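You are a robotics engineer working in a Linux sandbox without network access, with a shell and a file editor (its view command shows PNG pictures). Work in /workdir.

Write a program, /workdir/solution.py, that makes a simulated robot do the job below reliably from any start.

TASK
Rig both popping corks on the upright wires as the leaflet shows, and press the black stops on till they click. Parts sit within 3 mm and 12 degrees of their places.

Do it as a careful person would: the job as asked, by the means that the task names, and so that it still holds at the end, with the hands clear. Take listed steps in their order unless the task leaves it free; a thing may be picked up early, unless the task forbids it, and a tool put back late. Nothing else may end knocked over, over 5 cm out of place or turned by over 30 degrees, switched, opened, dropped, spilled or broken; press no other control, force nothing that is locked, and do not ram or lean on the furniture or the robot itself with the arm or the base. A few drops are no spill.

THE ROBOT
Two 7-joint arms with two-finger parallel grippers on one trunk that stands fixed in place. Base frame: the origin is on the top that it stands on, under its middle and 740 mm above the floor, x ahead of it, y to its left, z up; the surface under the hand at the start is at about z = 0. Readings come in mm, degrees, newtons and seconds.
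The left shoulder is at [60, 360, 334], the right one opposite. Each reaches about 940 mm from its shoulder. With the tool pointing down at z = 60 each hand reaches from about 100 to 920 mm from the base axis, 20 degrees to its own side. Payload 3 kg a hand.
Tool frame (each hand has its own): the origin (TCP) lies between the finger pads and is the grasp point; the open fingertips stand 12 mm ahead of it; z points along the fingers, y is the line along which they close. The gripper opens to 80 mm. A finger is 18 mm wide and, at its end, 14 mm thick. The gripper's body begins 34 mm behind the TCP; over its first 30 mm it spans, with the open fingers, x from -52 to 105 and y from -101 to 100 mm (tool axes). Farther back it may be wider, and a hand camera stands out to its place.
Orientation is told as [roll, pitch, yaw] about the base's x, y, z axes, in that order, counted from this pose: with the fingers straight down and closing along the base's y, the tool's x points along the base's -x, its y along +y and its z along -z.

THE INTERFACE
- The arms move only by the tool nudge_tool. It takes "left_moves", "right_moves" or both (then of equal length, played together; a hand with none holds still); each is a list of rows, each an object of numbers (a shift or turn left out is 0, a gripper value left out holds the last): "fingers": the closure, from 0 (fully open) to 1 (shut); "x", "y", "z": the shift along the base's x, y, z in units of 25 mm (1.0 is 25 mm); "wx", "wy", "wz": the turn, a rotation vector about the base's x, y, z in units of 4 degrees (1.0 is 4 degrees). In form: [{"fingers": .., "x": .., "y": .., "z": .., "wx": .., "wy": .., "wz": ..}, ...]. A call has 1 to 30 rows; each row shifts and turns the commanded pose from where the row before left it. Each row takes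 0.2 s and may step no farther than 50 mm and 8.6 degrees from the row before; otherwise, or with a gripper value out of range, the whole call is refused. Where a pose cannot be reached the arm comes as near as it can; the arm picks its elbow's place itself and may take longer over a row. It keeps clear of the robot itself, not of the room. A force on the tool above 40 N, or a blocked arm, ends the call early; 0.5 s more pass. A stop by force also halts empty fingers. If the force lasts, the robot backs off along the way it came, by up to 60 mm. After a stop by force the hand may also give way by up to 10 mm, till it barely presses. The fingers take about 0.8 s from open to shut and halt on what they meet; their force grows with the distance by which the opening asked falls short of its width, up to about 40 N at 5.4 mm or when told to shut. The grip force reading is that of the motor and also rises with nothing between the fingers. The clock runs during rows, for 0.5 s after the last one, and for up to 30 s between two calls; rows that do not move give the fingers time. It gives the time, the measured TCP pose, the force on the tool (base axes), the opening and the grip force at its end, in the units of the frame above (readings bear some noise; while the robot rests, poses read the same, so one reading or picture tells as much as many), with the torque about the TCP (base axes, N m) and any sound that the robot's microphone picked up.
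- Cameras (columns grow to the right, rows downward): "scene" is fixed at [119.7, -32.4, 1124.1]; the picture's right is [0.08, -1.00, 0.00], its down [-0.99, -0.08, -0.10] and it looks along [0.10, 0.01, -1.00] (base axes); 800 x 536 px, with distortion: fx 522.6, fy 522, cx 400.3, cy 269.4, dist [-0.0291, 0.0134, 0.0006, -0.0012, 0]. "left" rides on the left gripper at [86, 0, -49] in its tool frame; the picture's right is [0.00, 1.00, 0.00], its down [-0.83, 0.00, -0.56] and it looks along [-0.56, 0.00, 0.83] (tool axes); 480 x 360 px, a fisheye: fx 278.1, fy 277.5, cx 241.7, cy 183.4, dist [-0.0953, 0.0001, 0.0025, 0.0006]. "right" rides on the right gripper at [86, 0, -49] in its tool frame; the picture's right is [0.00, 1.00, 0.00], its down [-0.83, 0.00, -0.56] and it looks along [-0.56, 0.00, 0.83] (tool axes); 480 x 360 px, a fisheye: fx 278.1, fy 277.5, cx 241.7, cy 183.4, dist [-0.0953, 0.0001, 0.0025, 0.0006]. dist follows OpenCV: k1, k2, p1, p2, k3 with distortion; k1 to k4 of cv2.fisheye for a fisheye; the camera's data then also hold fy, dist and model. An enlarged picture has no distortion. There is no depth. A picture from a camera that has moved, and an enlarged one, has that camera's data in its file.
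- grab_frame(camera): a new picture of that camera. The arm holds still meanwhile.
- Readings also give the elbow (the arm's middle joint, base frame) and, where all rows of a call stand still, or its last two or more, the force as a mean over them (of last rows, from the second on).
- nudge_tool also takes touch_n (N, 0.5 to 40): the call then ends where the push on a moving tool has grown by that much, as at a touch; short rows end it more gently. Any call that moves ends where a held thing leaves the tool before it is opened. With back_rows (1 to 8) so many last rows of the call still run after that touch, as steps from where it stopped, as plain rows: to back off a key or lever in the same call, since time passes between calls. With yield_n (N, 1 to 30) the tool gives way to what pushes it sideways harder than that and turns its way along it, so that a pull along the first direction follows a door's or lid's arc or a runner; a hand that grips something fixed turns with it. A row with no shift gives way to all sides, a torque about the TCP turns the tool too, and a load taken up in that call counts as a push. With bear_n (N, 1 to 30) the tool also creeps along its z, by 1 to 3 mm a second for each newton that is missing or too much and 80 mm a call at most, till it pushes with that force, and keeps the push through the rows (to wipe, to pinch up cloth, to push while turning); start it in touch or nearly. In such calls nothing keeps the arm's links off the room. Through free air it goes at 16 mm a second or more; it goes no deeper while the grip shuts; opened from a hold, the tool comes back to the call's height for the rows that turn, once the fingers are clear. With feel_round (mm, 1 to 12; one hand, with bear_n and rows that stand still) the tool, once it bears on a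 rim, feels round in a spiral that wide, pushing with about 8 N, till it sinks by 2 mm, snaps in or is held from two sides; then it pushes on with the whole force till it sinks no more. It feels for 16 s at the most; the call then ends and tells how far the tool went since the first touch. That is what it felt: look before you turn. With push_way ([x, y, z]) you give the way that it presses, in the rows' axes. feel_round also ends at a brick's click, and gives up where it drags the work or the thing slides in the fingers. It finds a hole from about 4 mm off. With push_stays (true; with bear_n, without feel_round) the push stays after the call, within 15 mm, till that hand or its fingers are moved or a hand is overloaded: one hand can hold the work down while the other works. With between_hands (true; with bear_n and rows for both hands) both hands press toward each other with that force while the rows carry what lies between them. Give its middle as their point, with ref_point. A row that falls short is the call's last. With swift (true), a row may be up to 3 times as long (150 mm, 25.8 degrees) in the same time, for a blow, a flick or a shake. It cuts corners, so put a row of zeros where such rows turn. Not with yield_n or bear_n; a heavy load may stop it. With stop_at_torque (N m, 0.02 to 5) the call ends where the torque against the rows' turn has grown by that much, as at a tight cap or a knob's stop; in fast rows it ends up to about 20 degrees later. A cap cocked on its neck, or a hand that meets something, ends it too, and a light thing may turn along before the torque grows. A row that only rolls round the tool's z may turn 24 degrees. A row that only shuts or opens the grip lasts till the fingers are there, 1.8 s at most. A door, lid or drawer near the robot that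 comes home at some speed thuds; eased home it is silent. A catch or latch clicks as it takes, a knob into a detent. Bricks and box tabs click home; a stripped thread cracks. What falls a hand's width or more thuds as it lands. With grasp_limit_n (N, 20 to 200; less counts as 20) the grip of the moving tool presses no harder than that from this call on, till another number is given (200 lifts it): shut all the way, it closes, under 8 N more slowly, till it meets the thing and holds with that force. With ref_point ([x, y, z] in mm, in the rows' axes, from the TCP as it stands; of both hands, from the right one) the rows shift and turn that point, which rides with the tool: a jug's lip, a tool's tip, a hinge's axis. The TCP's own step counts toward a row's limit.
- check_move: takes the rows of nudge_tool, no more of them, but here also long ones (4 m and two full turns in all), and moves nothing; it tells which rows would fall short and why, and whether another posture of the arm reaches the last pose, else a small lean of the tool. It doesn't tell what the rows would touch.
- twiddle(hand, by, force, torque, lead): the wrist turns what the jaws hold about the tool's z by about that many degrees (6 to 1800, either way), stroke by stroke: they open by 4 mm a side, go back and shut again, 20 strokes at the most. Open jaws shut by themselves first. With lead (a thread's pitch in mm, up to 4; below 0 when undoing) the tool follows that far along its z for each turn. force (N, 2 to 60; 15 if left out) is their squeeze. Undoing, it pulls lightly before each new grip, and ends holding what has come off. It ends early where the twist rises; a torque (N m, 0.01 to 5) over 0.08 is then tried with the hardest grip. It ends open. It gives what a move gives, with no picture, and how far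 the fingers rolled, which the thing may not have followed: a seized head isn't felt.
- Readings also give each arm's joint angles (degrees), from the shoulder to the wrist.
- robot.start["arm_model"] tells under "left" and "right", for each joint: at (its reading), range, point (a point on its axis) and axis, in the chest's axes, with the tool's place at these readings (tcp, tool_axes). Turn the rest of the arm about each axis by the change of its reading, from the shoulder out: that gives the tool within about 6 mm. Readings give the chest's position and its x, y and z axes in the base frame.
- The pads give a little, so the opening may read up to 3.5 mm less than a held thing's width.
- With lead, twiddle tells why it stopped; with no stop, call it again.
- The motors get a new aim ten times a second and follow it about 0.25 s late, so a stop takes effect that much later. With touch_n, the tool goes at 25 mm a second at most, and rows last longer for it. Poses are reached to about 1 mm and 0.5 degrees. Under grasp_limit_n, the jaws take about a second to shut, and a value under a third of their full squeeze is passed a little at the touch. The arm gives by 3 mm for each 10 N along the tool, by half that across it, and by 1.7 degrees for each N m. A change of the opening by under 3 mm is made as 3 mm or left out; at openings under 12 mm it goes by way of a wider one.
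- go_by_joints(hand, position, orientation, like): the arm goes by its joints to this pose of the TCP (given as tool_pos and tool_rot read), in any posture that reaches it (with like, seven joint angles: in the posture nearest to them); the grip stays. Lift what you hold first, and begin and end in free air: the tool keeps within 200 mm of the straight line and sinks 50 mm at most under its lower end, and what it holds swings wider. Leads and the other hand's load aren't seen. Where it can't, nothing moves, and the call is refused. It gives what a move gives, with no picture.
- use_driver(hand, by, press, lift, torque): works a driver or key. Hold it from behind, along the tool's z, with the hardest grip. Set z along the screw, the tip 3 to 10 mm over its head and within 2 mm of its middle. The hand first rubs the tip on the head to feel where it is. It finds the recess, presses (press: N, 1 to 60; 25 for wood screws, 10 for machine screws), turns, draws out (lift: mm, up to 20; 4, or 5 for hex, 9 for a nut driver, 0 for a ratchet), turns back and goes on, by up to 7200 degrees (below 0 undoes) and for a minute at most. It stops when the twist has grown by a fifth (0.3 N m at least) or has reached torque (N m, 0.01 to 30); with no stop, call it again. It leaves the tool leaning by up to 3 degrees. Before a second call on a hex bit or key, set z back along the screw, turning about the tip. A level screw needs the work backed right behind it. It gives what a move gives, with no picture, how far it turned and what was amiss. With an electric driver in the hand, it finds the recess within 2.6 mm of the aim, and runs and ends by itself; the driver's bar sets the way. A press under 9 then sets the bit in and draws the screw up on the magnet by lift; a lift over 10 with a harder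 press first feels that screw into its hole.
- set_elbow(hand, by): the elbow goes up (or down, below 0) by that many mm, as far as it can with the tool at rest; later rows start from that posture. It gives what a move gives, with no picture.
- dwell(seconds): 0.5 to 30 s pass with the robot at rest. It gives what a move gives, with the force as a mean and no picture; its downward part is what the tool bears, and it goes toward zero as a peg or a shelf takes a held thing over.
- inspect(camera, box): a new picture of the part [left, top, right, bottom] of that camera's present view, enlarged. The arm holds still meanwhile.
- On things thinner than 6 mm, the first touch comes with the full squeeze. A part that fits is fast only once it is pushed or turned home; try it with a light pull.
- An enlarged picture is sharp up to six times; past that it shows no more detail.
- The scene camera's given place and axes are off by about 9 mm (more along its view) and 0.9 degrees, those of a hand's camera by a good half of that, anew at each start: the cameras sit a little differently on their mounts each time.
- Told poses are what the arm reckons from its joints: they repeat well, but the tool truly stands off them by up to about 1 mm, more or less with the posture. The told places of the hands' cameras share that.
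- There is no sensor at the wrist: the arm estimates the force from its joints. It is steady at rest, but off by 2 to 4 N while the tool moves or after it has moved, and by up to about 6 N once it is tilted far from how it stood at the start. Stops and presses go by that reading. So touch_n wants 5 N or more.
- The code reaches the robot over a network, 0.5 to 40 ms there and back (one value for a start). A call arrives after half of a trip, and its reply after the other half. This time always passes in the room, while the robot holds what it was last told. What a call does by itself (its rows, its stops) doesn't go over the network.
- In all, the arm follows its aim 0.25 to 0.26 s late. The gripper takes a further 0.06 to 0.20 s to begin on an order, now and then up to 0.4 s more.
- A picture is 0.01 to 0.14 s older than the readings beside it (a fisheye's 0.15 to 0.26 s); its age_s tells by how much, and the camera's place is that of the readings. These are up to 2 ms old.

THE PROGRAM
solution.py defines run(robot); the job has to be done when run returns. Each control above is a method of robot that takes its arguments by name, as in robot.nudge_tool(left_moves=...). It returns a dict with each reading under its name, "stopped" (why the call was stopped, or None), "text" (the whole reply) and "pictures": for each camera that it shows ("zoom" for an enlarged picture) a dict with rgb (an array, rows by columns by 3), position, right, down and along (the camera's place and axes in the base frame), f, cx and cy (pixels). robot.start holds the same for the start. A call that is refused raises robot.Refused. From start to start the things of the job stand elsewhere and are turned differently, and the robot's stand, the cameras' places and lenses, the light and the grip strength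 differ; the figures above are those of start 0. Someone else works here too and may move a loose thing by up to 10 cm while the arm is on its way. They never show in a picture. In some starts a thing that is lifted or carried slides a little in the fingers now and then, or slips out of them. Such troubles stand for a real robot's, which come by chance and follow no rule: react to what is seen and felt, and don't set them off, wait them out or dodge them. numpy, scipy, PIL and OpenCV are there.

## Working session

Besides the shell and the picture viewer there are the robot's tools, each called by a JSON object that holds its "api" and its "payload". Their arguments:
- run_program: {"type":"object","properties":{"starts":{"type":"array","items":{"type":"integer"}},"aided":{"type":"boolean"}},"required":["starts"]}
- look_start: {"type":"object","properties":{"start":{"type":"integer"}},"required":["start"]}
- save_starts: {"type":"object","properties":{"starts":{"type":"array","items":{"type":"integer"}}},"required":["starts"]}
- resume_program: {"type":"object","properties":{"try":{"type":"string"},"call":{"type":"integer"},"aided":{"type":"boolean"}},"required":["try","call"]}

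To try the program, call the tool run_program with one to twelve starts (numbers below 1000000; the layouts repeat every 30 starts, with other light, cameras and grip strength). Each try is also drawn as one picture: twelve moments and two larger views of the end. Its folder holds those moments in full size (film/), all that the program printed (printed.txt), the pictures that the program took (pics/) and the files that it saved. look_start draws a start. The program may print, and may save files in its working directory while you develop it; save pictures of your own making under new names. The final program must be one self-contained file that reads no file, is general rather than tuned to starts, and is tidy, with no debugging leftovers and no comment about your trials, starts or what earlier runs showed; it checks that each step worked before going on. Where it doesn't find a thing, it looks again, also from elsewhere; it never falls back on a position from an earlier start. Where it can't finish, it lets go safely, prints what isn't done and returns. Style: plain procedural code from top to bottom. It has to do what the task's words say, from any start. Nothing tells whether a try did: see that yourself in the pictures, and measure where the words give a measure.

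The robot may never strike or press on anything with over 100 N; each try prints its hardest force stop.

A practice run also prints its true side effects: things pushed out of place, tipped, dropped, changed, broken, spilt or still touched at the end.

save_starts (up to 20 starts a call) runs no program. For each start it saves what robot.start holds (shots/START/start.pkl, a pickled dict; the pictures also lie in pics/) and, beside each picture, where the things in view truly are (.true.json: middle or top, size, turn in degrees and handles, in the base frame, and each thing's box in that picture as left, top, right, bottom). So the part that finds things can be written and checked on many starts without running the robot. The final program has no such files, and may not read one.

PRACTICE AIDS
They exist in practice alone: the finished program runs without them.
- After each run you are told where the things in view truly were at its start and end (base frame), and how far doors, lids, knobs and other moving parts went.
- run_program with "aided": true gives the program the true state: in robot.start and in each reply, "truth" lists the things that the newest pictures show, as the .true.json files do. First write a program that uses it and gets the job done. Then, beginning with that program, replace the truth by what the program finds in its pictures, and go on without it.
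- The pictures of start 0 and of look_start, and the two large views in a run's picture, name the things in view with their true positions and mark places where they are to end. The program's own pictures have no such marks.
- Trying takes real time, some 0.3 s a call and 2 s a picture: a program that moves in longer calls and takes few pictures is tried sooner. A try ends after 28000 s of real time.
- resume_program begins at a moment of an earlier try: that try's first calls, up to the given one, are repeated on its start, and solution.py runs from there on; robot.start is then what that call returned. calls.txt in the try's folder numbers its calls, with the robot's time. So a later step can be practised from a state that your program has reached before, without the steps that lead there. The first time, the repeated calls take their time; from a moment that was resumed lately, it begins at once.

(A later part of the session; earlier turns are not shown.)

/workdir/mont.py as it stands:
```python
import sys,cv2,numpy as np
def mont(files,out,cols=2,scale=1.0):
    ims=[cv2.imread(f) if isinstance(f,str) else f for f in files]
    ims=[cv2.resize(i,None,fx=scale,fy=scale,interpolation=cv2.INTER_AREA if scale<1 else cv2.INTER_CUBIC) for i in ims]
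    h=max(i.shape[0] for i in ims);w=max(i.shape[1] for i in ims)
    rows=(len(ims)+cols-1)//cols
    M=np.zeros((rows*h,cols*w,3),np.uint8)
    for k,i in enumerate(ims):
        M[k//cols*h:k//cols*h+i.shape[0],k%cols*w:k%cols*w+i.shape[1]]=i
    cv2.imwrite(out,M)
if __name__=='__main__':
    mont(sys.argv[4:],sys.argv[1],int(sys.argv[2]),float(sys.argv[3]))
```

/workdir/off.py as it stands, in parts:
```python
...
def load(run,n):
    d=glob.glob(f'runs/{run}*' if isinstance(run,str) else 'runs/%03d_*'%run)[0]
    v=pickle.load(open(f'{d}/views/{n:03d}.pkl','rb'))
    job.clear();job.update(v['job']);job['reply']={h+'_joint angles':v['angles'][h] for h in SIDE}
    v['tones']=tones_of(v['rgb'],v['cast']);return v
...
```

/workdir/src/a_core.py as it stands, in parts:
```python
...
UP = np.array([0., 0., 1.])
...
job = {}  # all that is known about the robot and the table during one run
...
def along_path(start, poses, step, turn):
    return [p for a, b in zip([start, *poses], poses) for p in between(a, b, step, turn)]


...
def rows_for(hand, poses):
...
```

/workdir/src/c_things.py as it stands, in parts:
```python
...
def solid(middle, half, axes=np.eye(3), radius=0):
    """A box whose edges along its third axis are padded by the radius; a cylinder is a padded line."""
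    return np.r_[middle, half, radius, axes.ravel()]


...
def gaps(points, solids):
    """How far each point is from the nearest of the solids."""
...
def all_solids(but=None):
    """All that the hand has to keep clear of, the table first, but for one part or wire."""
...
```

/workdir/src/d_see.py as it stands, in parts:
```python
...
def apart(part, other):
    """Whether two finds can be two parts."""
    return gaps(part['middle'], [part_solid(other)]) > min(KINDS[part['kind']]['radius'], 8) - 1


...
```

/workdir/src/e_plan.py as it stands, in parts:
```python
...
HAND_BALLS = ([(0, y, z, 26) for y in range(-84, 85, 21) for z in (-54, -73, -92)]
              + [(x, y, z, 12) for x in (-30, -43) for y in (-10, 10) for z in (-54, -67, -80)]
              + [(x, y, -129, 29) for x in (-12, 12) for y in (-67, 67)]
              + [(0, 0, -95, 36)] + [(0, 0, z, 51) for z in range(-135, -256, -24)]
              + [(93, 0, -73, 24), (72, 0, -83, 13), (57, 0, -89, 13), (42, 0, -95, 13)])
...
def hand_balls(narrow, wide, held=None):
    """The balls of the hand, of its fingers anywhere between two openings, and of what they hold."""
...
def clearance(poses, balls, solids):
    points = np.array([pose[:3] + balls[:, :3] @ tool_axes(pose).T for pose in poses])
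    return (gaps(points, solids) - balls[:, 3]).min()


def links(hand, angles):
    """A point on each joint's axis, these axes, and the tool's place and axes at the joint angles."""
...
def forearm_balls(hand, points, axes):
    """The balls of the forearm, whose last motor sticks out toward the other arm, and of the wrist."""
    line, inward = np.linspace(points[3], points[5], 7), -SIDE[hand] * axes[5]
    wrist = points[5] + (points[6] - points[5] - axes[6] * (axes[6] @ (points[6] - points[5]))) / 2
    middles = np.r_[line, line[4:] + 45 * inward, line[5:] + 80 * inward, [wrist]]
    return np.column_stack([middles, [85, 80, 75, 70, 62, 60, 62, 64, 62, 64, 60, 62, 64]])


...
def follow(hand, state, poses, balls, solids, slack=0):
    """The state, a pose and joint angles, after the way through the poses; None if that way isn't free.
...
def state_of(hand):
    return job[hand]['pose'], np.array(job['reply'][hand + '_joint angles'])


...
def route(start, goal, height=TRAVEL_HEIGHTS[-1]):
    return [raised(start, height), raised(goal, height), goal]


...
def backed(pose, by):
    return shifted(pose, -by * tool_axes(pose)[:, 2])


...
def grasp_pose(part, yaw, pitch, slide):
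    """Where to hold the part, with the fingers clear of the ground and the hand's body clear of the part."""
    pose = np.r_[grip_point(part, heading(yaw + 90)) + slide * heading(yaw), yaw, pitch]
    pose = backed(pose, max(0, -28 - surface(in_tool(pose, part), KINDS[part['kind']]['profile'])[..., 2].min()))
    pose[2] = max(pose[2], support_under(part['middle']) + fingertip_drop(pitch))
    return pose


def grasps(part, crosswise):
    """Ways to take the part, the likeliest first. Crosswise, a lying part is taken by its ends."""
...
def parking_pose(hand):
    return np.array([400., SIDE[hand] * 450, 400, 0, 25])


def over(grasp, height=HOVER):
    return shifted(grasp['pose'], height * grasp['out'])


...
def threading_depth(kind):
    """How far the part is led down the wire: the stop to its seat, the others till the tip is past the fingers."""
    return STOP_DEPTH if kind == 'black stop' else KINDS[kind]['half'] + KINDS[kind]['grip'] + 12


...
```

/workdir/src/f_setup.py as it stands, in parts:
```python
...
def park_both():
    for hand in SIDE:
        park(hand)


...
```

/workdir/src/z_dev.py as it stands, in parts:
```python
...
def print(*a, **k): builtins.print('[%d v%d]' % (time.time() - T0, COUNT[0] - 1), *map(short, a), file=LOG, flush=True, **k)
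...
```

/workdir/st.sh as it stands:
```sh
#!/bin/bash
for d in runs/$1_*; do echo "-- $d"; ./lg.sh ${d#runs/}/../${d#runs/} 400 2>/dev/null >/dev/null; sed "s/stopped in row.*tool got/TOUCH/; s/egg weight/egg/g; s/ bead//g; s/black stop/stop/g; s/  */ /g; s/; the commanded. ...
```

```bash
cd /workdir; for s in 44 46 47 45 49 33 50 53; do d=runs/023_start$s; echo "-- $s"; sed "s/stopped in row.*tool got/TOUCH/; s/egg weight/egg/g; s/ bead//g; s/black stop/stop/g; s/  */ /g; s/; the commanded.*//" $d/log.txt | awk '/ lower .*True/&&p~/ held /{print "   miss",$0} /The [a-z]*( cork)?:|SLID|STOPPED|REFUSED|set down|Giving|Look|lacks|END|Traceback|Error|approach.*(TOUCH|stopped)|couldn/{print} {p=$0}' | cut -c1-170 | head -24; done
```

```text
-- 44
[77 v28] REFUSED <genexpr> 3 left hand would fall short: row 3 (row 3: the arm would meet the other arm; short by 17.0 mm and 8.0 degrees; no clear posture reaches the la
[77 v28] REFUSED <genexpr> 2 left hand would fall short: row 2 (row 2: the arm would meet the other arm; short by 12.0 mm and 4.0 degrees; no clear posture reaches the la
[326 v57] STOPPED pick rig stopped in row 6 (right hand): the arm was blocked
[326 v57] approach [-1.57 -0.51 4.6 ] stopped in row 6 (right hand): the arm was blocked
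[328 v57] The brass: it didn't come between the fingers.
[648 v101] REFUSED thread 10 left hand would fall short: row 1 (row 1: the arm would meet the other arm; short by 191.0 mm and 0.0 degrees; another posture of the arm rea
[648 v101] REFUSED thread 10 left hand would fall short: row 1 (row 1: the arm would meet the other arm; short by 191.0 mm and 0.0 degrees; another posture of the arm rea
[649 v101] REFUSED thread 9 left hand would fall short: row 1 (row 1: the arm would meet the other arm; short by 112.0 mm and 0.0 degrees; another posture of the arm reac
[650 v101] REFUSED thread 9 left hand would fall short: row 1 (row 1: the arm would meet the other arm; short by 31.0 mm and 0.0 degrees; another posture of the arm reach
[650 v101] REFUSED thread 9 left hand would fall short: row 1 (row 1: the arm would meet the other arm; short by 31.0 mm and 0.0 degrees; another posture of the arm reach
[650 v101] REFUSED thread 9 left hand would fall short: row 1 (row 1: the arm would meet the other arm; short by 31.0 mm and 0.0 degrees; another posture of the arm reach
[651 v101] REFUSED thread 9 left hand would fall short: row 1 (row 1: the arm would meet the other arm; short by 31.0 mm and 0.0 degrees; another posture of the arm reach
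[651 v101] REFUSED thread 9 left hand would fall short: row 1 (row 1: the arm would meet the other arm; short by 31.0 mm and 0.0 degrees; another posture of the arm reach
[651 v101] REFUSED thread 9 left hand would fall short: row 1 (row 1: the arm would meet the other arm; short by 31.0 mm and 0.0 degrees; another posture of the arm reach
[652 v101] REFUSED thread 9 left hand would fall short: row 1 (row 1: the arm would meet the other arm; short by 31.0 mm and 0.0 degrees; another posture of the arm reach
[652 v101] REFUSED thread 9 left hand would fall short: row 1 (row 1: the arm would meet the other arm; short by 31.0 mm and 0.0 degrees; another posture of the arm reach
[653 v101] REFUSED thread 10 left hand would fall short: row 1 (row 1: the arm would meet the other arm; short by 31.0 mm and 0.0 degrees; another posture of the arm reac
[653 v101] REFUSED thread 10 left hand would fall short: row 1 (row 1: the arm would meet the other arm; short by 31.0 mm and 0.0 degrees; another posture of the arm reac
[654 v101] REFUSED thread 10 left hand would fall short: row 1, 2 (row 1: the arm would meet the other arm; short by 112.0 mm and 0.0 degrees; another posture of the arm 
[655 v101] The stop: it has to be taken anew to reach the wire.
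[658 v102] REFUSED <genexpr> 9 left hand would fall short: row 1 (row 1: the arm would meet the other arm; short by 112.0 mm and 0.0 degrees; another posture of the arm r
[668 v102] REFUSED <genexpr> 4 left hand would fall short: row 1, 2, 3 (row 1: the arm would meet the other arm; short by 112.0 mm and 0.0 degrees; another posture of the
[676 v102] REFUSED <genexpr> 5 left hand would fall short: row 1, 2, 3, 4, 5 (row 1: the arm would meet the other arm; short by 112.0 mm and 0.0 degrees; another posture 
[678 v102] REFUSED <genexpr> 9 left hand would fall short: row 1, 2 (row 1: the arm would meet the other arm; short by 112.0 mm and 0.0 degrees; another posture of the ar
-- 46
[270 v50] STOPPED carry thread stopped in row 8 (left hand): the held thing left the tool
[270 v50] The brass: it slipped out of the fingers.
[403 v81] The brass: there is no way to take it.
[411 v83] The brass: there is no way to take it.
[419 v85] The brass: there is no way to take it.
[429 v87] The brass: there is no way to take it.
[438 v89] The brass: there is no way to take it.
[449 v91] The brass: there is no way to take it.
[461 v93] The brass: there is no way to take it.
[470 v95] The brass: there is no way to take it.
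[480 v97] The brass: there is no way to take it.
[489 v99] The brass: there is no way to take it.
[498 v101] The brass: there is no way to take it.
[507 v103] The brass: there is no way to take it.
[516 v105] The brass: there is no way to take it.
[528 v107] The brass: there is no way to take it.
[541 v109] The brass: there is no way to take it.
[550 v111] The brass: there is no way to take it.
[550 v111] Giving up: the brass couldn't be put on its wire.
[550 v111] The wire by the orange dot still lacks: orange cork, red, stop.
[550 v111] The wire by the green dot still lacks: brass, green cork, blue, stop.
[550 v111] END 539.40
-- 47
[306 v48] REFUSED pick 6 right hand would fall short: row 6 (row 6: the arm would meet the robot's body; short by 31.0 mm and 0.0 degrees; no clear posture reaches the la
[307 v48] REFUSED pick 6 right hand would fall short: row 6 (row 6: the arm would meet the robot's body; short by 40.0 mm and 0.0 degrees; no clear posture reaches the la
[341 v48] REFUSED pick 7 right hand would fall short: row 5, 6, 7 (row 5: the arm would meet the robot's body; short by 5.0 mm and 0.0 degrees; no clear posture reaches t
[343 v48] REFUSED pick 7 right hand would fall short: row 5, 6, 7 (row 5: the arm would meet the robot's body; short by 16.0 mm and 0.0 degrees; no clear posture reaches 
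[345 v48] REFUSED pick 7 right hand would fall short: row 5, 6, 7 (row 5: the arm would meet the robot's body; short by 26.0 mm and 1.0 degrees; no clear posture reaches 
[346 v48] REFUSED pick 7 right hand would fall short: row 5, 6, 7 (row 5: the arm would meet the robot's body; short by 35.0 mm and 1.0 degrees; no clear posture reaches 
[403 v48] REFUSED pick 6 right hand would fall short: row 6 (row 6: the arm would meet the robot's body; short by 31.0 mm and 0.0 degrees; no clear posture reaches the la
[405 v48] REFUSED pick 6 right hand would fall short: row 6 (row 6: the arm would meet the robot's body; short by 40.0 mm and 0.0 degrees; no clear posture reaches the la
[410 v48] REFUSED pick 6 right hand would fall short: row 6 (row 6: the arm would meet the robot's body; short by 35.0 mm and 0.0 degrees; no clear posture reaches the la
[413 v48] REFUSED pick 6 right hand would fall short: row 6 (row 6: the arm would meet the robot's body; short by 43.0 mm and 0.0 degrees; no clear posture reaches the la
[464 v48] REFUSED pick 6 right hand would fall short: row 6 (row 6: the arm would meet the robot's body; short by 9.0 mm and 0.0 degrees; no clear posture reaches the las
[465 v48] REFUSED pick 6 right hand would fall short: row 6 (row 6: the arm would meet the robot's body; short by 36.0 mm and 0.0 degrees; no clear posture reaches the la
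[467 v48] REFUSED pick 6 right hand would fall short: row 6 (row 6: the arm would meet the robot's body; short by 45.0 mm and 0.0 degrees; no clear posture reaches the la
[480 v48] REFUSED pick 7 right hand would fall short: row 5, 6, 7 (row 5: the arm would meet the robot's body; short by 5.0 mm and 0.0 degrees; no clear posture reaches t
[482 v48] REFUSED pick 7 right hand would fall short: row 5, 6, 7 (row 5: the arm would meet the robot's body; short by 16.0 mm and 0.0 degrees; no clear posture reaches 
[484 v48] REFUSED pick 7 right hand would fall short: row 5, 6, 7 (row 5: the arm would meet the robot's body; short by 26.0 mm and 1.0 degrees; no clear posture reaches 
[487 v48] REFUSED pick 7 right hand would fall short: row 5, 6, 7 (row 5: the arm would meet the robot's body; short by 35.0 mm and 1.0 degrees; no clear posture reaches 
[488 v48] REFUSED pick 7 right hand would fall short: row 5, 6, 7 (row 5: the arm would meet the robot's body; short by 10.0 mm and 0.0 degrees; no clear posture reaches 
[491 v48] REFUSED pick 7 right hand would fall short: row 5, 6, 7 (row 5: the arm would meet the robot's body; short by 20.0 mm and 0.0 degrees; no clear posture reaches 
[493 v48] REFUSED pick 7 right hand would fall short: row 5, 6, 7 (row 5: the arm would meet the robot's body; short by 30.0 mm and 1.0 degrees; no clear posture reaches 
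[496 v48] REFUSED pick 7 right hand would fall short: row 5, 6, 7 (row 5: the arm would meet the robot's body; short by 39.0 mm and 1.0 degrees; no clear posture reaches 
[550 v48] REFUSED pick 7 right hand would fall short: row 7 (row 7: the arm would meet the robot's body; short by 40.0 mm and 0.0 degrees; no clear posture reaches the la
[552 v48] REFUSED pick 7 right hand would fall short: row 5, 6, 7 (row 5: the arm would meet the robot's body; short by 10.0 mm and 0.0 degrees; no clear posture reaches 
[554 v48] REFUSED pick 7 right hand would fall short: row 5, 6, 7 (row 5: the arm would meet the robot's body; short by 22.0 mm and 1.0 degrees; no clear posture reaches 
-- 45
[234 v46] REFUSED travel 3 left hand would fall short: row 3 (row 3: the arm would meet the robot's body; short by 16.0 mm and 0.0 degrees; no clear posture reaches the l
[468 v67] The orange cork: it didn't go onto the wire.
[514 v67] set down [200. 120. 20.77 180. 21. ] 250.00
[757 v95] STOPPED carry thread stopped in row 16 (left hand): the held thing left the tool
[757 v95] The blue: it slipped out of the fingers.
[834 v119] approach [-0.69 0.73 2.05] TOUCH
[1008 v140] END 956.30
-- 49
[264 v52] STOPPED carry thread stopped in row 6 (left hand): the held thing left the tool
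[264 v52] The brass: it slipped out of the fingers.
[472 v93] STOPPED carry thread stopped in row 3 (right hand): the held thing left the tool
[472 v93] The orange cork: it slipped out of the fingers.
[916 v162] END 884.40
-- 33
[300 v57] The brass: it is no longer in its place.
[755 v117] END 716.40
-- 50
[497 v81] The red: it is no longer in its place.
[751 v117] END 708.10
-- 53
[147 v33] The egg: it is no longer in its place.
[656 v105] REFUSED thread 9 right hand would fall short: row 8 (row 8: the arm would meet the robot's body; short by 3.0 mm and 0.0 degrees; another posture of the arm re
[758 v117] END 727.40
```

```bash
cd /workdir; grep -v REFUSED runs/023_start47/log.txt | grep -v '^\[[0-9]* v[0-9]*\] \(dots\|pads\)' | cut -c1-200 | sed -n '4,50p'; grep REFUSED runs/023_start47/log.txt | sed 's/^\[[0-9]* v[0-9]*\] //; s/short by.*//; s/row [0-9, ]*//g; s/pick [0-9]*/pick/' | sort | uniq -c; cat off.py t22.py
```

```text
[107 v30]
[288.75  38.35  -0.53]
[444.46  34.79  10.  ]
([ 292. -218.    0.] [282. 272.   0.])
{orange cork [ 327.93 -163.57   42.97] [0. 0. 1.] 1.33}
{green cork [374.86 320.09  42.98] [ 0. -0.  1.] 1.30}
{red bead [368.82 -26.96   7.  ] [-0. -0.  1.] 1.23}
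{blue bead [143.   217.61   6.99] [ 0. -0.  1.] 1.21}
{brass bead [182.68 398.16   6.49] [0. 0. 1.] 1.19}
{brass bead [ 149.35 -267.94    6.49] [0. 0. 1.] 1.18}
{egg weight [228.23 332.18  21.  ] [-0. -0.  1.] 1.13}
{egg weight [188.    77.43  11.  ] [-0.  0.  1.] 0.95}
{black stop [ 127.71 -131.99    6.45] [ 0.24 -0.97 -0.  ] 0.78}
{black stop [141.42  58.71   6.45] [0.9  0.44 0.  ] 0.69}
[107 v30] ===== egg weight
[119 v32] glance left {egg weight [228.23 332.18  21.  ] [-0. -0.  1.] 1.13} {egg weight [229.83 331.38  21.  ] [0. 0. 1.] 1.02}
[129 v32] grasp {left [229.83 331.38  26.21 -10.    40.  ] 0 15.00 26.50 {egg weight [-3.35  0.    3.99] [ 0.64  0.   -0.77] 1.02 True} [ 0.63 -0.11  0.77] 1.33} 110.00
[133 v33] hover {egg weight [228.88 332.91  20.95] [ 0. -0.  1.] 1.12}
[138 v33] approach [ 0.42  0.09 -0.31] None
[139 v33] grip 13.50 (2.70 0.90 1.70)
[143 v34] held [ -2.88   4.05 140.  ] still (1.04 [ -2.97   3.81 140.19]) slid (1.03 [ -2.83   3.69 139.96]) 
[143 v34] way -15.00 39.81 110.00
[160 v36] wire 0.40 [  0.34   1.21 192.  ] [0. 0. 0.]
[161 v37] held [ -2.97   3.81 140.19] still (0.93 [ -2.87   4.07 140.08]) slid (0.77 [ -2.5    4.16 141.68]) 
[173 v37] lower [  0.04   1.09 169.44] False (2.40 4.70 4.70) None
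[174 v37] let go thud
[180 v38] sits egg weight 0.98 [0.24 1.08 1.78]
[180 v38] ===== egg weight
[184 v40] glance left {egg weight [188.    77.43  11.  ] [-0.  0.  1.] 0.95} {egg weight [188.74  78.05  11.  ] [ 0. -0.  1.] 0.83}
[194 v40] grasp {left [188.74  78.05  15.11 -20.    14.  ] 0 15.00 26.50 {egg weight [-0.99  0.    3.99] [ 0.24  0.   -0.97] 0.83 True} [ 0.23 -0.08  0.97] 5.56} 170.00
[199 v41] hover {egg weight [187.79  79.95  11.07] [ 0. -0.  1.] 0.83}
[204 v41] approach [-0.29 -0.15  0.39] None
[205 v41] grip 13.50 (1.40 2.70 1.80)
[209 v42] held [ -1.29   4.25 166.  ] still (0.85 [ -1.24   4.25 165.84]) slid (0.89 [ -0.87   4.05 165.81]) 
[210 v42] way -15.00 14.16 170.00
[223 v44] wire 0.96 [  1.39   1.27 192.  ] [0. 0. 0.]
[224 v45] held [ -1.24   4.25 165.84] still (1.24 [ -1.15   4.22 165.86]) slid (1.22 [ -0.7    3.96 165.8 ]) 
[235 v45] lower [  1.75   1.87 169.43] False (1.60 1.80 0.30) None
[236 v45] let go thud
[241 v46] sits egg weight 0.98 [0.54 0.59 2.53]
[241 v46] ===== brass bead
[246 v48] glance left {brass bead [185.04 399.38   6.49] [-0. -0.  1.] 1.23} {brass bead [183.67 398.97   6.49] [-0.  0.  1.] 1.20}
[1776 v48] The brass bead: there is no way to take it.
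[1779 v50] glance left {brass bead [183.67 398.97   6.49] [-0.  0.  1.] 1.20 True} {brass bead [183.51 399.02   6.49] [-0.  0.  1.] 1.21}
[3167 v50] The brass bead: there is no way to take it.
[3170 v52] glance left {brass bead [183.51 399.02   6.49] [-0.  0.  1.] 1.21 True} {brass bead [183.43 399.09   6.49] [-0.  0.  1.] 1.19}
[4856 v52] The brass bead: there is no way to take it.
   4028 REFUSED pick right hand would fall short: (: the arm would meet the robot's body; 
import pickle,glob,time,os
from mont import mont
import numpy as np
np.set_printoptions(suppress=True, precision=2, linewidth=200)
for f in sorted(glob.glob('src/[a-y]_*.py')): exec(compile(open(f).read(),f,'exec'))
STARTS=[3,8,9,12,13,14,15,18,21,29]
def data(s,run='010'):
    D=pickle.load(open(f'runs/{run}_start{s}/data.pkl','rb'))
    job.clear()
    for h in SIDE: job[h]={'mount':np.zeros(6)}
    return D
def draw(view,edges,scale=1,crop=None,col=(255,0,255)):
    im=view['rgb'][...,::-1].copy();p,n,w=edges;o=np.zeros(2)
    if crop:
        c=p[w>0].mean(0);o=np.clip(np.round(c-crop/2),0,480-crop).astype(int);im=im[o[1]:o[1]+crop,o[0]:o[0]+crop]
    im=cv2.resize(im,None,fx=scale,fy=scale,interpolation=cv2.INTER_CUBIC)
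    for q in p[w>0]: cv2.circle(im,tuple(np.round(((q-o+.5)*scale-.5)*16).astype(int)),12,col,-1,cv2.LINE_AA,4)
    return im
def cal(s):
    D=data(s);M,X=pickle.load(open('v/mounts.pkl','rb'))[s]
    for h in SIDE: job[h]['mount']=M[h]
    for h in SIDE:
        T=np.concatenate([tones_of(v['rgb'][::4,::4],0).reshape(-1,3) for v in D['views'] if v['hand']==h and v['by']=='tile'][2:4]);w=T[:,:2].sum(1)
        job[h]['cast']=np.r_[np.median(T[w<np.percentile(w,60),:2],0)-[-.19,-.12],0]
    for v in D['views']: v['camera']=camera_of(v);v['tones']=tones_of(v['rgb'],job[v['hand']]['cast'])
    D['stand']=X;D['things']=list(D['truth'].values());D['tiles']=[v for v in D['views'] if v['by']=='tile']
    return D
def kname(n): return {'line stop':'black stop','green popping cork':'green cork','orange popping cork':'orange cork'}.get(n,n)
class Fake: pass
def fake(s):
    r=Fake();r.start=pickle.load(open(f'shots/{s}/start.pkl','rb'));begin(r);job['reply']=dict(r.start)
    job.update(stand=np.array([390,0,0.]),leaflet=np.array([900,0,0.]),wires=[],parts=[],boards=[])
    for h in SIDE: job[h]['rest']=state_of(h)[1]
    for h in SIDE:
        st=follow(h,state_of(h),[np.array([400,SIDE[h]*450,400,0,25.])],np.array([[0,0,0,0.]]),[]) 
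        job[h]['rest']=st[1];setstate(h,st)
def setstate(h,st): job[h]['pose']=st[0];job['reply'][h+'_joint angles']=st[1]
def load(run,n):
    d=glob.glob(f'runs/{run}*' if isinstance(run,str) else 'runs/%03d_*'%run)[0]
    v=pickle.load(open(f'{d}/views/{n:03d}.pkl','rb'))
    job.clear();job.update(v['job']);job['reply']={h+'_joint angles':v['angles'][h] for h in SIDE}
    v['tones']=tones_of(v['rgb'],v['cast']);return v
def show(ims,cols=4,name='v/x.png'):
    ims=[i['rgb'][...,::-1] if isinstance(i,dict) else i for i in ims]
    h=max(i.shape[0] for i in ims);w=max(i.shape[1] for i in ims);cols=min(cols,len(ims));rows=-(-len(ims)//cols)
    out=np.zeros((rows*h,cols*w,3),np.uint8)
    for k,i in enumerate(ims): out[k//cols*h:k//cols*h+i.shape[0],k%cols*w:k%cols*w+i.shape[1]]=i
    cv2.imwrite(name,out)
def views_by(run,*names):
    d=glob.glob(f'runs/{run}*' if isinstance(run,str) else 'runs/%03d_*'%run)[0]
    for f in sorted(glob.glob(d+'/views/*.pkl')):
        n=int(f[-7:-4])
        if pickle.load(open(f,'rb'))['by'] in names: yield n,load(run,n)
def nearest(v): return min(job['parts'],key=lambda p:np.linalg.norm(p['middle']-v['point']))
exec(open('lay.py').read())
if __name__=='__main__':
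  for s in map(int,sys.argv[1:]):
    full(s);t0=time.time();line=''
    for step in STEPS:
        for wire,kind in zip(job['wires'],step):
            c=[p for p in job['parts'] if p['kind']==kind]
            if c:
                part=max(c,key=lambda p:p['middle']@(wire['foot']-placed(job['stand'],[0,0,0])))
                g,w=next(ways_to_take(part,wire),(None,None));how=''
                if g and not next(ways_to_thread(g,way_to_pick(part,g,12)[1],wire),None): how='OTHER'
                if not g: line+=f" NONE[{kind} {part['middle'].round()} {part['axis'].round(1)}]"
                elif (how:=how+'TIGHT'*(not way_to_pick(part,g,4)[1])) or g['cost']>22: line+=f" {how}[{kind[:5]} {part['middle'][:2].round()} {g['hand'][0]} {g['pose'][3:].round()} c{g['cost']:.0f}]"
                forget(part)
            wire['parts'].append(on_wire(wire,kind))
    print(s,'%.0fs'%(time.time()-t0),line.replace('  ',' '),flush=True)
```

View /workdir/runs/023_start47/film.png

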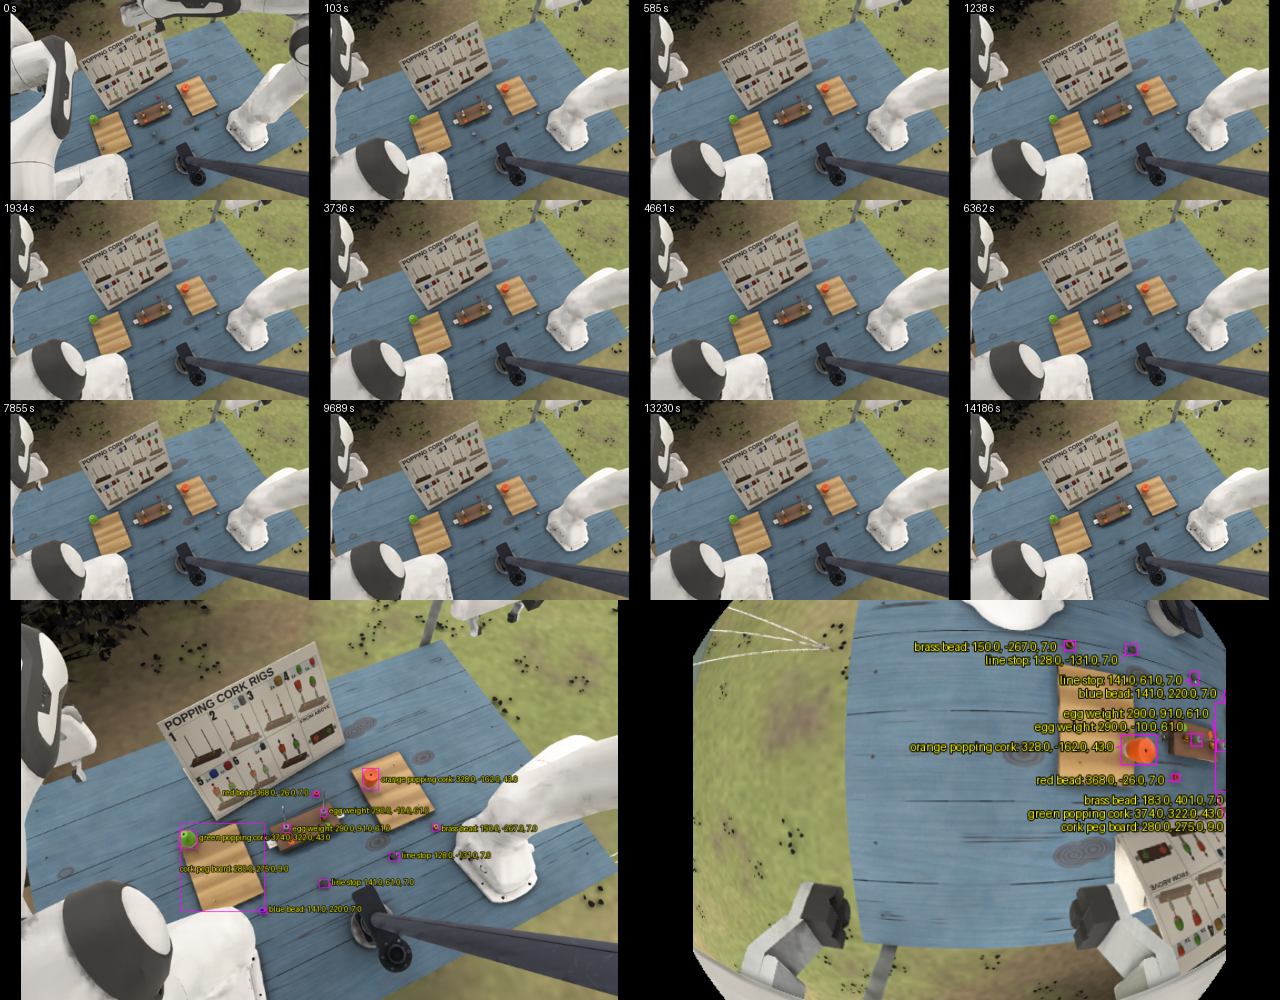

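```bash
cd /workdir; grep -v 'dots\|pads' runs/023_start44/log.txt | grep -n 'v5[5-9]\]\|v9[7-9]\]\|v10[0-9]\]' | grep -v REFUSED | cut -c1-220; grep REFUSED runs/023_start44/log.txt | sed -n '3p;$p' | cut -c1-330; echo; grep 'v5[0-2]\]\|v8[01]\]' runs/023_start46/log.txt | cut -c1-220; cat lay.py
```

```text
60:[310 v56] glance right {brass bead [ 521.31 -187.78    6.49] [-0.  0.  1.] 1.23} {brass bead [ 521.43 -187.9     6.49] [-0. -0.  1.] 1.21}
61:[319 v56] grasp {right [ 521.43 -187.9    14.9    10.    -12.  ] 0 13.40 24.74 {brass bead [1.75 0.   8.23] [-0.21  0.   -0.98] 1.21 True} [-0.2  -0.04  0.98] 5.89} 110.00
62:[323 v57] hover {brass bead [ 521.47 -188.39    6.44] [ 0. -0.  1.] 1.13}
63:[326 v57] STOPPED pick rig stopped in row 6 (right hand): the arm was blocked; the commanded pose is now the measured one (519.90 -188.90 19.50)
64:[326 v57] approach [-1.57 -0.51  4.6 ] stopped in row 6 (right hand): the arm was blocked; the commanded pose is now the measured one
65:[328 v57] The brass bead: it didn't come between the fingers.
66:[335 v59] glance right {brass bead [ 521.47 -188.39    6.44] [ 0. -0.  1.] 1.13 True} {brass bead [ 521.38 -187.91    6.49] [-0. -0.  1.] 1.21}
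67:[341 v59] grasp {right [ 521.38 -187.91   15.71  150.     21.  ] 0 13.40 24.74 {brass bead [-3.3  0.   8.6] [ 0.36  0.   -0.93] 1.21 True} [-0.31  0.18  0.93] 6.60} 110.00
129:[621 v97] sits blue bead 1.01 [-0.24  0.15  0.66]
130:[621 v97] ===== black stop
131:[625 v99] glance right {black stop [ 304.81 -116.87    6.45] [-0.4  -0.91  0.  ] 0.74} {black stop [ 305.08 -116.53    6.45] [-0.39 -0.92 -0.  ] 0.69}
132:[632 v99] grasp {left [ 305.1  -115.4    16.21 -125.     40.  ] 2 12.90 28.19 {black stop [-6.99  0.    6.87] [-0.77  0.   -0.64] 0.69 True} [-0.37 -0.53  0.77] 36.79} 250.00
133:[638 v100] hover {black stop [ 305.39 -116.58    6.43] [-0.4  -0.91 -0.  ] 0.79}
134:[643 v100] approach [-0.63 -0.35 -0.11] None
135:[644 v100] grip 12.20 (-2.30 -1.00 2.60)
136:[647 v101] held [  -6.43    7.23 -129.99] still (0.73 [  -6.8     6.61 -130.19]) slid (0.86 [  -7.27    6.77 -132.32]) 
151:[655 v101] The black stop: it has to be taken anew to reach the wire.
152:[656 v102] held [  -6.8     6.61 -130.19] still (0.82 [  -6.9     6.55 -130.52]) slid (0.86 [  -7.32    6.77 -132.2 ]) 
198:[824 v102] Giving up: no place was found to put the black stop down.
199:[824 v103] held [  -6.9     6.55 -130.52] still (0.81 [  -6.96    6.57 -130.8 ]) slid (0.84 [  -7.36    6.79 -132.18]) 
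245:[990 v103] The hands couldn't be taken clear: no place was found to put the black stop down.
246:[990 v103] The wire by the orange dot still lacks: black stop.
247:[990 v103] The wire by the green dot still lacks: black stop.
248:[990 v103] END 616.90
[648 v101] REFUSED thread 10 left hand would fall short: row 1 (row 1: the arm would meet the other arm; short by 191.0 mm and 0.0 degrees; another posture of the arm reaches the last pose)
[990 v103] REFUSED <genexpr> 4 left hand would fall short: row 1, 2, 3 (row 1: the arm would meet the other arm; short by 191.0 mm and 0.0 degrees; another posture of the arm reaches the last pose)

[267 v50] held [ -4.43   9.01 150.  ] still (1.21 [ -4.74   8.42 150.56]) slid (1.19 [ -4.3    8.08 150.91]) 
[268 v50] way -15.00 29.44 170.00
[270 v50] STOPPED carry thread stopped in row 8 (left hand): the held thing left the tool; the commanded pose is now the measured one (271.10 77.20 168.40)
[270 v50] The brass bead: it slipped out of the fingers.
[276 v51] sits brass bead 0.09 [-1.01 -0.33 -8.85]
[279 v52] sits brass bead 0.09 [-0.4  -1.13 -9.43]
[400 v81] glance left {brass bead [347.4   54.4    6.49] [-0.89  0.46  0.01] 1.04} {brass bead [347.21  54.11   6.5 ] [-0.86  0.51 -0.02] 1.19}
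[403 v81] The brass bead: there is no way to take it.
exec(open('off.py').read())
import json
def layout(s):
    d={}
    for c in ['scene','left','right']:
        for t in json.load(open(f'shots/{s}/pics/000_{c}.true.json'))['things']: d[(t['name'],tuple(t['centre']))]=t
    fake(s);job['parts']=[];job['boards']=[];job['stand']=None
    for t in d.values():
        k=kname(t['name']);c=np.array(t['centre'],float)
        if k in KINDS:
            if t['tilt']<30: ax=UP;c[2]=KINDS[k]['half']+t['foot_top_z'][0]
            else: ax=turned(t['yaw']+90*('bead' in k),KINDS[k]['tilt'])[:,2]
            job['parts'].append({'kind':k,'middle':c,'axis':ax,'score':1})
        elif 'leaflet' in k: job['leaflet']=np.r_[(c-94*heading(t['yaw']+90))[:2],t['yaw']+90]
        elif 'board' in k: job['boards'].append(np.r_[c[:2],t['yaw']+90])
        elif 'stand' in k: job['stand']=np.r_[c[:2],0]
        else: print('?',t)
    return d
import sys
ST=pickle.load(open('v/stands.pkl','rb'))
def full(s):
    layout(s);job['stand']=np.r_[ST[s],0.]
    for p in job['parts']:
        if upright(p): p['middle'][2]=KINDS[p['kind']]['half']+10*(p['middle'][2]>KINDS[p['kind']]['half']+5)
    job['boards']=[b for b in job['boards']]
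    job['wires']=[{'foot':f,'parts':[],'clicked':False} for f in placed(job['stand'],WIRES_ON_STAND)]
    for p in job['parts']:
        if p['middle'][2]-(KINDS[p['kind']]['half'] if upright(p) else KINDS[p['kind']]['radius'])>6 and support_under(p['middle'])==0:
            for off in ([0,0],[60,0],[-60,0],[0,50],[0,-50],[60,50],[60,-50],[-60,50],[-60,-50]):
                b=np.r_[p['middle'][:2]+off,0]
                if not any(covers(b,BOARD_HALF+12,q['middle']) and q['middle'][2]-(KINDS[q['kind']]['half'] if upright(q) else KINDS[q['kind']]['radius'])<6 for q in job['parts']): break
            job['boards'].append(b)
CASES=[(2,'red bead',498),(4,'egg weight',468),(4,'black stop',201),(6,'blue bead',279),(8,'black stop',458),(9,'black stop',478),(11,'black stop',403),(13,'brass bead',267),(14,'brass bead',522),(17,'brass bead',150),(18,'brass bead',385),(18,'orange cork',83),(21,'red bead',199),(21,'blue bead',422),(23,'egg weight',510),(26,'blue bead',332),(27,'brass bead',535),(29,'blue bead',394)]
def setup(s,kind,x):
    full(s)
    part=[p for p in job['parts'] if p['kind']==kind and abs(p['middle'][0]-x)<2][0]
    for step in STEPS:
        if kind in step:
            if step[0]!=kind: job['wires'][0]['parts'].append(on_wire(job['wires'][0],step[0]));job['parts']=[p for p in job['parts'] if p['kind']!=step[0]]
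            break
        for w,k in zip(job['wires'],step): w['parts'].append(on_wire(w,k));job['parts']=[p for p in job['parts'] if p['kind']!=k]
    return part
def plan_img(part,pose=None,balls=None):
    x,y=np.meshgrid(np.arange(220,-220,-1.),np.arange(220,-220,-1.),indexing='ij');S=all_solids()[1:]
    im=np.full((440,440,3),255,np.uint8)
    for z,c in ((5,(200,220,240)),(17,(120,160,200)),(60,(0,160,0)),(150,(200,100,0)),(260,(0,0,0))):
        P=np.dstack([x+part['middle'][0],y+part['middle'][1],np.full_like(x,z)]);g=gaps(P,S)
        cs,_=cv2.findContours((g<.6).astype(np.uint8),cv2.RETR_LIST,cv2.CHAIN_APPROX_NONE);cv2.drawContours(im,cs,-1,c,1)
    if pose is not None:
        for b in balls:
            q=pose[:3]+tool_axes(pose)@b[:3]-part['middle']
            if b[2]>-140: cv2.circle(im,(int(220-q[1]),int(220-q[0])),int(b[3]),(0,0,255),1)
    return im
```

View /workdir/runs/023_start44/film.png

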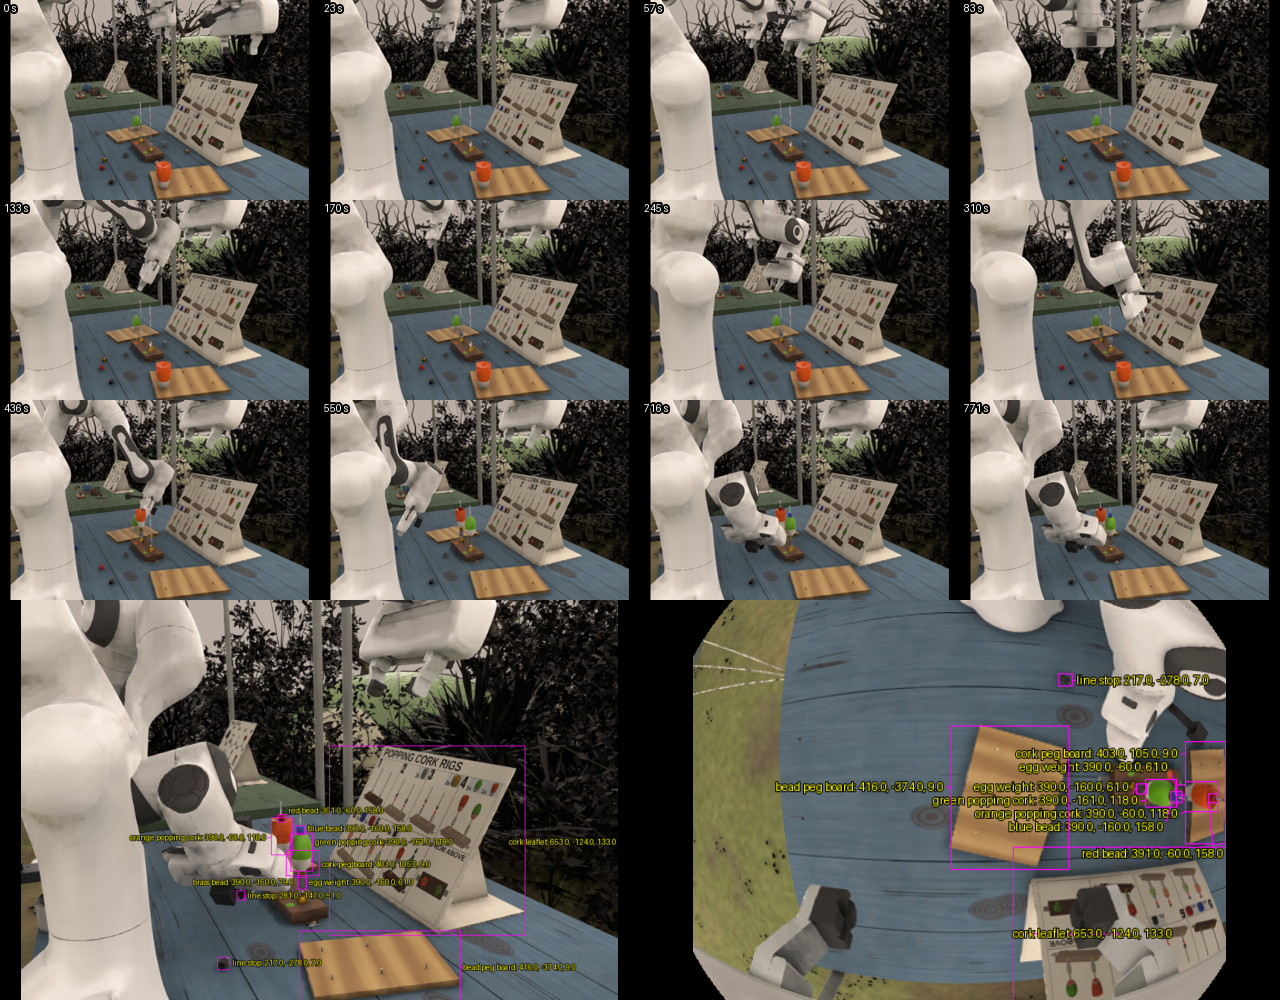

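```bash
cd /workdir; cat res.sh; cat > t30.py <<'EOF'
exec(open('off.py').read())
import collections
v=load('023_start47',48)
print(job['left']['model']['range'].T, job['left']['rest'], job['right']['rest'])
for mid,hand in (([183.67,398.97,6.49],'left'),([149.35,-267.94,6.49],'right')):
    part={'kind':'brass bead','middle':np.array(mid),'axis':UP,'score':1}
    job['parts']=[p for p in job['parts'] if apart(p,part)]+[part]
    t=time.time();G=[g for g in grasps(part,False) if g['hand']==hand and g['slide']==0 and g['opening']>22];print(len(G),time.time()-t)
    d=collections.defaultdict(list)
    for g in G: d[g['pose'][4]].append(int(g['pose'][3]))
    for k in sorted(d): print(k,sorted(set(d[k])))
    res=collections.defaultdict(list)
    for g in G:
        if g['pose'][3]%15: continue
        st=(parking_pose(hand),job[hand]['rest']);way=route(st[0],over(g),170)+[g['pose']]
        far=[solid([0,0,-5000],[1,1,1])]
        a=follow(hand,st,way,np.array([[0,0,0,0.]]),far,1000)
        if a:
            p,ax,_,_=links(hand,a[1]);fb=forearm_balls(hand,p,ax);S=all_solids(part)
            print(g['pose'][3:],g['out'] is UP,a[1].round(),(gaps(fb[:,:3],S)-fb[:,3]).round(),round(clearance([g['pose']],np.array(HAND_BALLS,float),S[1:])))
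EOF
OMP_NUM_THREADS=1 python t30.py 2>&1 | cut -c1-330 | head -90
```

```text
#!/bin/bash
# res.sh RUN VIEW body.py : build a solution that restores the job at that view; prints the call number
d=$(ls -d runs/$1*|head -1); n=$(printf %03d $2)
cat src/*.py > solution.py
cat >> solution.py <<F
def restore(robot):
    v=pickle.load(open('/workdir/$d/views/$n.pkl','rb'));job.clear();job.update(v['job'],robot=robot,reply=robot.start)
F
cat $3 >> solution.py
echo $d; grep inspect $d/calls.txt | sed -n "$(( $2 + 1 ))p"
[[-164.  -99. -164.    6. -164.  -33. -209.]
 [ 164.   99.  164.  174.  164.  179.  119.]] [  0.7 -21.1 -10.7 127.8  -7.6  97.9  -8. ] [ 13.8 -22.5 -22.1 127.6 -10.5  98.7  -4.3]
252 2.195150852203369
-25.0 [-215, -210, -205, -200, -195, -190, -185, -180, -175, -170, -165, -160, -155, -150, -145, -140, -135, -130, -125, -120, -115, -110, 145, 150, 155, 160, 165, 170, 175, 180, 185, 190, 195, 200, 205, 210, 215, 220, 225, 230, 235, 240, 245, 250]
-12.0 [-205, -200, -195, -190, -185, -180, -175, -170, -165, -160, -155, -150, -145, -140, -135, -130, -125, -120, 155, 160, 165, 170, 175, 180, 185, 190, 195, 200, 205, 210, 215, 220, 225, 230, 235, 240]
0.0 [-190, -165, -160, -135, 170, 195, 200, 225]
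14.0 [-30, 65]
21.0 [-30, -25, 60, 65]
30.0 [-35, -30, -25, -20, -15, -10, 45, 50, 55, 60, 65, 70]
40.0 [-40, -35, -30, -25, -20, -15, -10, -5, 0, 5, 10, 15, 20, 25, 30, 35, 40, 45, 50, 55, 60, 65, 70, 75]
214 2.1962997913360596
-25.0 [-185, -180, -165, -160, -155, -150, -145, -140, -135, -130, -125, -120, -115, -110, -105, -100, -95, -90, -85, 175, 180, 195, 200, 205, 210, 215, 220, 225, 230, 235, 240, 245, 250, 255, 260, 265]
-12.0 [-180, -175, -170, -165, -160, -155, -150, -145, -140, -135, -130, -125, -120, -115, 180, 185, 190, 195, 200, 205, 210, 215, 220, 225, 230, 235, 240, 245]
14.0 [0]
21.0 [-265, -5, 0, 90, 95]
30.0 [-265, -260, -10, -5, 0, 5, 10, 15, 80, 85, 90, 95, 100]
40.0 [-265, -260, -15, -10, -5, 5, 10, 20, 25, 30, 35, 40, 45, 50, 55, 60, 65, 70, 75, 80, 85, 90, 95, 100]
```

```bash
cd /workdir; cat > body.py <<'EOF'
import re
def run(robot):
    restore(robot); park_both()
    for mid,hand,yaws in (([183.67,398.97,6.49],'left',range(-30,76,15)),([149.35,-267.94,6.49],'right',range(0,106,15))):
        part={'kind':'brass bead','middle':np.array(mid),'axis':UP,'score':1}
        job['parts']=[p for p in job['parts'] if apart(p,part)]
        for pitch in (30,35,40,45,50,55):
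            line=''
            for yaw in yaws:
                pose=grasp_pose(part,yaw,pitch,0);way=route(job[hand]['pose'],backed(pose,60),170)+[pose]
                t=robot.check_move(**{hand+'_moves':rows_for(hand,along_path(job[hand]['pose'],way,300,40))})['text']
                m=re.findall(r'row \d+: ([^;]*); short by ([\d.]+)',t)
                mine=bool(follow(hand,state_of(hand),way,np.array([[0,0,0,0.]]),[solid([0,0,-5000],[1,1,1])],1000))
                line+=' %d:%s/%s%d'%(yaw,(m[-1][0].split()[-1]+m[-1][1][:-2]) if m else 'OK' if 'would fall' not in t else '?', 'ik' if mine else '-', clearance([pose],hand_balls(13.4,22),all_solids()))
            print(hand,pitch,line)
    print(t)
EOF
./res.sh 023_start47 48 body.py
```

```text
runs/023_start47
178 201.7 s inspect
```

{"api": "resume_program", "payload": {"try": "023_start47", "call": 178}}

```text
start 47: the program ran to its end; ended at 206 s after 98 calls; force stops 0; side effects: none; picture: runs/024_start47/film.png
truly, at the start (base frame, mm): egg weight middle [188.0, 80.0, 11.0], turned 142.0 degrees; brass bead middle [150.0, -267.0, 7.0], turned -27.0 degrees; orange popping cork middle [328.0, -162.0, 43.0], turned 170.0 degrees; red bead middle [368.0, -26.0, 7.0], turned 126.0 degrees; egg weight middle [229.0, 333.0, 21.0], turned -31.0 degrees; brass bead middle [183.0, 401.0, 7.0], turned -119.0 degrees; green popping cork middle [374.0, 322.0, 43.0], turned 142.0 degrees; blue bead middle [141.0, 220.0, 7.0], turned 128.0 degrees; line stop middle [128.0, -131.0, 7.0], turned -75.0 degrees; line stop middle [141.0, 61.0, 7.0], turned 26.0 degrees; cork leaflet middle [539.0, 54.0, 133.0], turned -80.0 degrees; cork peg board middle [280.0, 275.0, 9.0], turned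 -90.0 degrees
truly, at the end (base frame, mm): egg weight middle [290.0, -10.0, 61.0], turned 145.0 degrees; brass bead middle [150.0, -267.0, 7.0], turned -27.0 degrees; orange popping cork middle [328.0, -162.0, 43.0], turned 170.0 degrees; red bead middle [368.0, -26.0, 7.0], turned 126.0 degrees; egg weight middle [290.0, 91.0, 61.0], turned -54.0 degrees; brass bead middle [183.0, 401.0, 7.0], turned -119.0 degrees; green popping cork middle [374.0, 322.0, 43.0], turned 142.0 degrees; blue bead middle [141.0, 220.0, 7.0], turned 128.0 degrees; line stop middle [128.0, -131.0, 7.0], turned -75.0 degrees; line stop middle [141.0, 61.0, 7.0], turned 26.0 degrees; cork peg board middle [280.0, 275.0, 9.0], turned -90.0 degrees
```

```bash
cd /workdir; cut -c1-260 runs/024_start47/log.txt | grep -v REFUSED; python - <<'EOF'
import pickle
s=pickle.load(open('shots/17/start.pkl','rb'));print(s.keys());m=s['arm_model'];print(m.keys());print(m['left'])
EOF
```

```text
[144 v-1] left 30  -30:body37/-6 -15:body24/-3 0:body15/--3 15:body53/--6 30:body53/--4 45:body54/-0 60:body11/-6 75:body27/-0
[146 v-1] left 35  -30:body17/-6 -15:body36/-6 0:body50/-5 15:body35/-3 30:body47/-4 45:body39/-6 60:body35/-6 75:body10/-3
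[148 v-1] left 40  -30:shoulder)45/-5 -15:body20/-5 0:body21/-5 15:body19/-5 30:body20/-5 45:body21/-5 60:body18/-5 75:body36/-5
[149 v-1] left 45  -30:body29/-4 -15:body5/ik5 0:body7/ik5 15:body5/ik5 30:body5/ik5 45:body7/ik5 60:body4/ik5 75:body34/-5
[150 v-1] left 50  -30:body8/ik0 -15:OK/ik5 0:OK/ik5 15:OK/ik5 30:OK/ik5 45:OK/ik5 60:OK/ik5 75:body31/ik5
[151 v-1] left 55  -30:OK/ik-3 -15:OK/ik0 0:OK/ik0 15:OK/ik0 30:OK/ik0 45:OK/ik0 60:OK/ik0 75:body11/ik0
[153 v-1] right 30  0:body21/-6 15:body13/-1 30:body54/--5 45:body54/--7 60:body54/--5 75:body54/-0 90:shoulder)33/-6 105:shoulder)99/--4
[155 v-1] right 35  0:body49/-6 15:body50/-6 30:body50/-3 45:body47/-1 60:body50/-3 75:body59/-6 90:body50/-6 105:shoulder)63/--3
[157 v-1] right 40  0:shoulder)44/-0 15:body35/-0 30:body33/-5 45:body29/-5 60:body33/-5 75:body35/-5 90:body35/-5 105:body58/-0
[160 v-1] right 45  0:body34/--5 15:body19/ik-5 30:body17/ik1 45:body14/ik1 60:body17/ik1 75:body19/ik5 90:body30/-5 105:body53/-1
[162 v-1] right 50  0:body30/ik-9 15:body5/ik-10 30:body5/ik-4 45:OK/ik-4 60:body4/ik-4 75:body6/ik4 90:body6/ik5 105:body49/-4
[163 v-1] right 55  0:body6/ik-10 15:OK/ik-10 30:OK/ik-10 45:OK/ik-10 60:OK/ik-10 75:OK/ik0 90:OK/ik0 105:body46/ik0
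[163 v-1] right hand would fall short: row 6 (row 6: the arm would meet the robot's body; short by 46.0 mm and 0.0 degrees; no clear posture reaches the last pose from here)
dict_keys(['stopped', 'text', 'clock', 'left_tool_pos', 'left_tool_rot', 'left_force', 'left_torque', 'left_grip_width', 'left_grasp_force', 'left_joint angles', 'left_elbow', 'right_tool_pos', 'right_tool_rot', 'right_force', 'right_torque', 'right_grip_width', 'right_grasp_force', 'right_joint angles', 'right_elbow', 'chest position', 'chest axes', 'pictures', 'arm_model'])
dict_keys(['left', 'right'])
{'at': [-11.81, -18.21, -0.89, 133.13, -0.29, 65.1, -12.53], 'range': [[-164.0, 164.0], [-99.0, 99.0], [-164.0, 164.0], [6.0, 174.0], [-164.0, 164.0], [-33.0, 179.0], [-209.0, 119.0]], 'point': [[60.0, 360.0, 0.0], [60.0, 360.0, 0.0], [-36.7, 339.8, 300.2], [39.8, 357.1, 326.0], [413.6, 440.6, 239.0], [413.6, 440.6, 239.0], [499.4, 459.6, 132.0]], 'axis': [[0.0, 0.0, -1.0], [-0.2046, 0.9788, 0.0], [0.306, 0.064, -0.9499], [-0.219, 0.9757, -0.0049], [-0.8854, -0.1966, 0.4213], [-0.2169, 0.9762, -0.0002], [0.0002, 0.0003, 1.0]], 'slides': [False, False, False, False, False, False, False], 'tcp': [499.4, 459.6, 32.0], 'tool_axes': [[-1.0, 0.0001, 0.0002], [0.0001, 1.0, -0.0003], [-0.0002, -0.0003, -1.0]]}
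```

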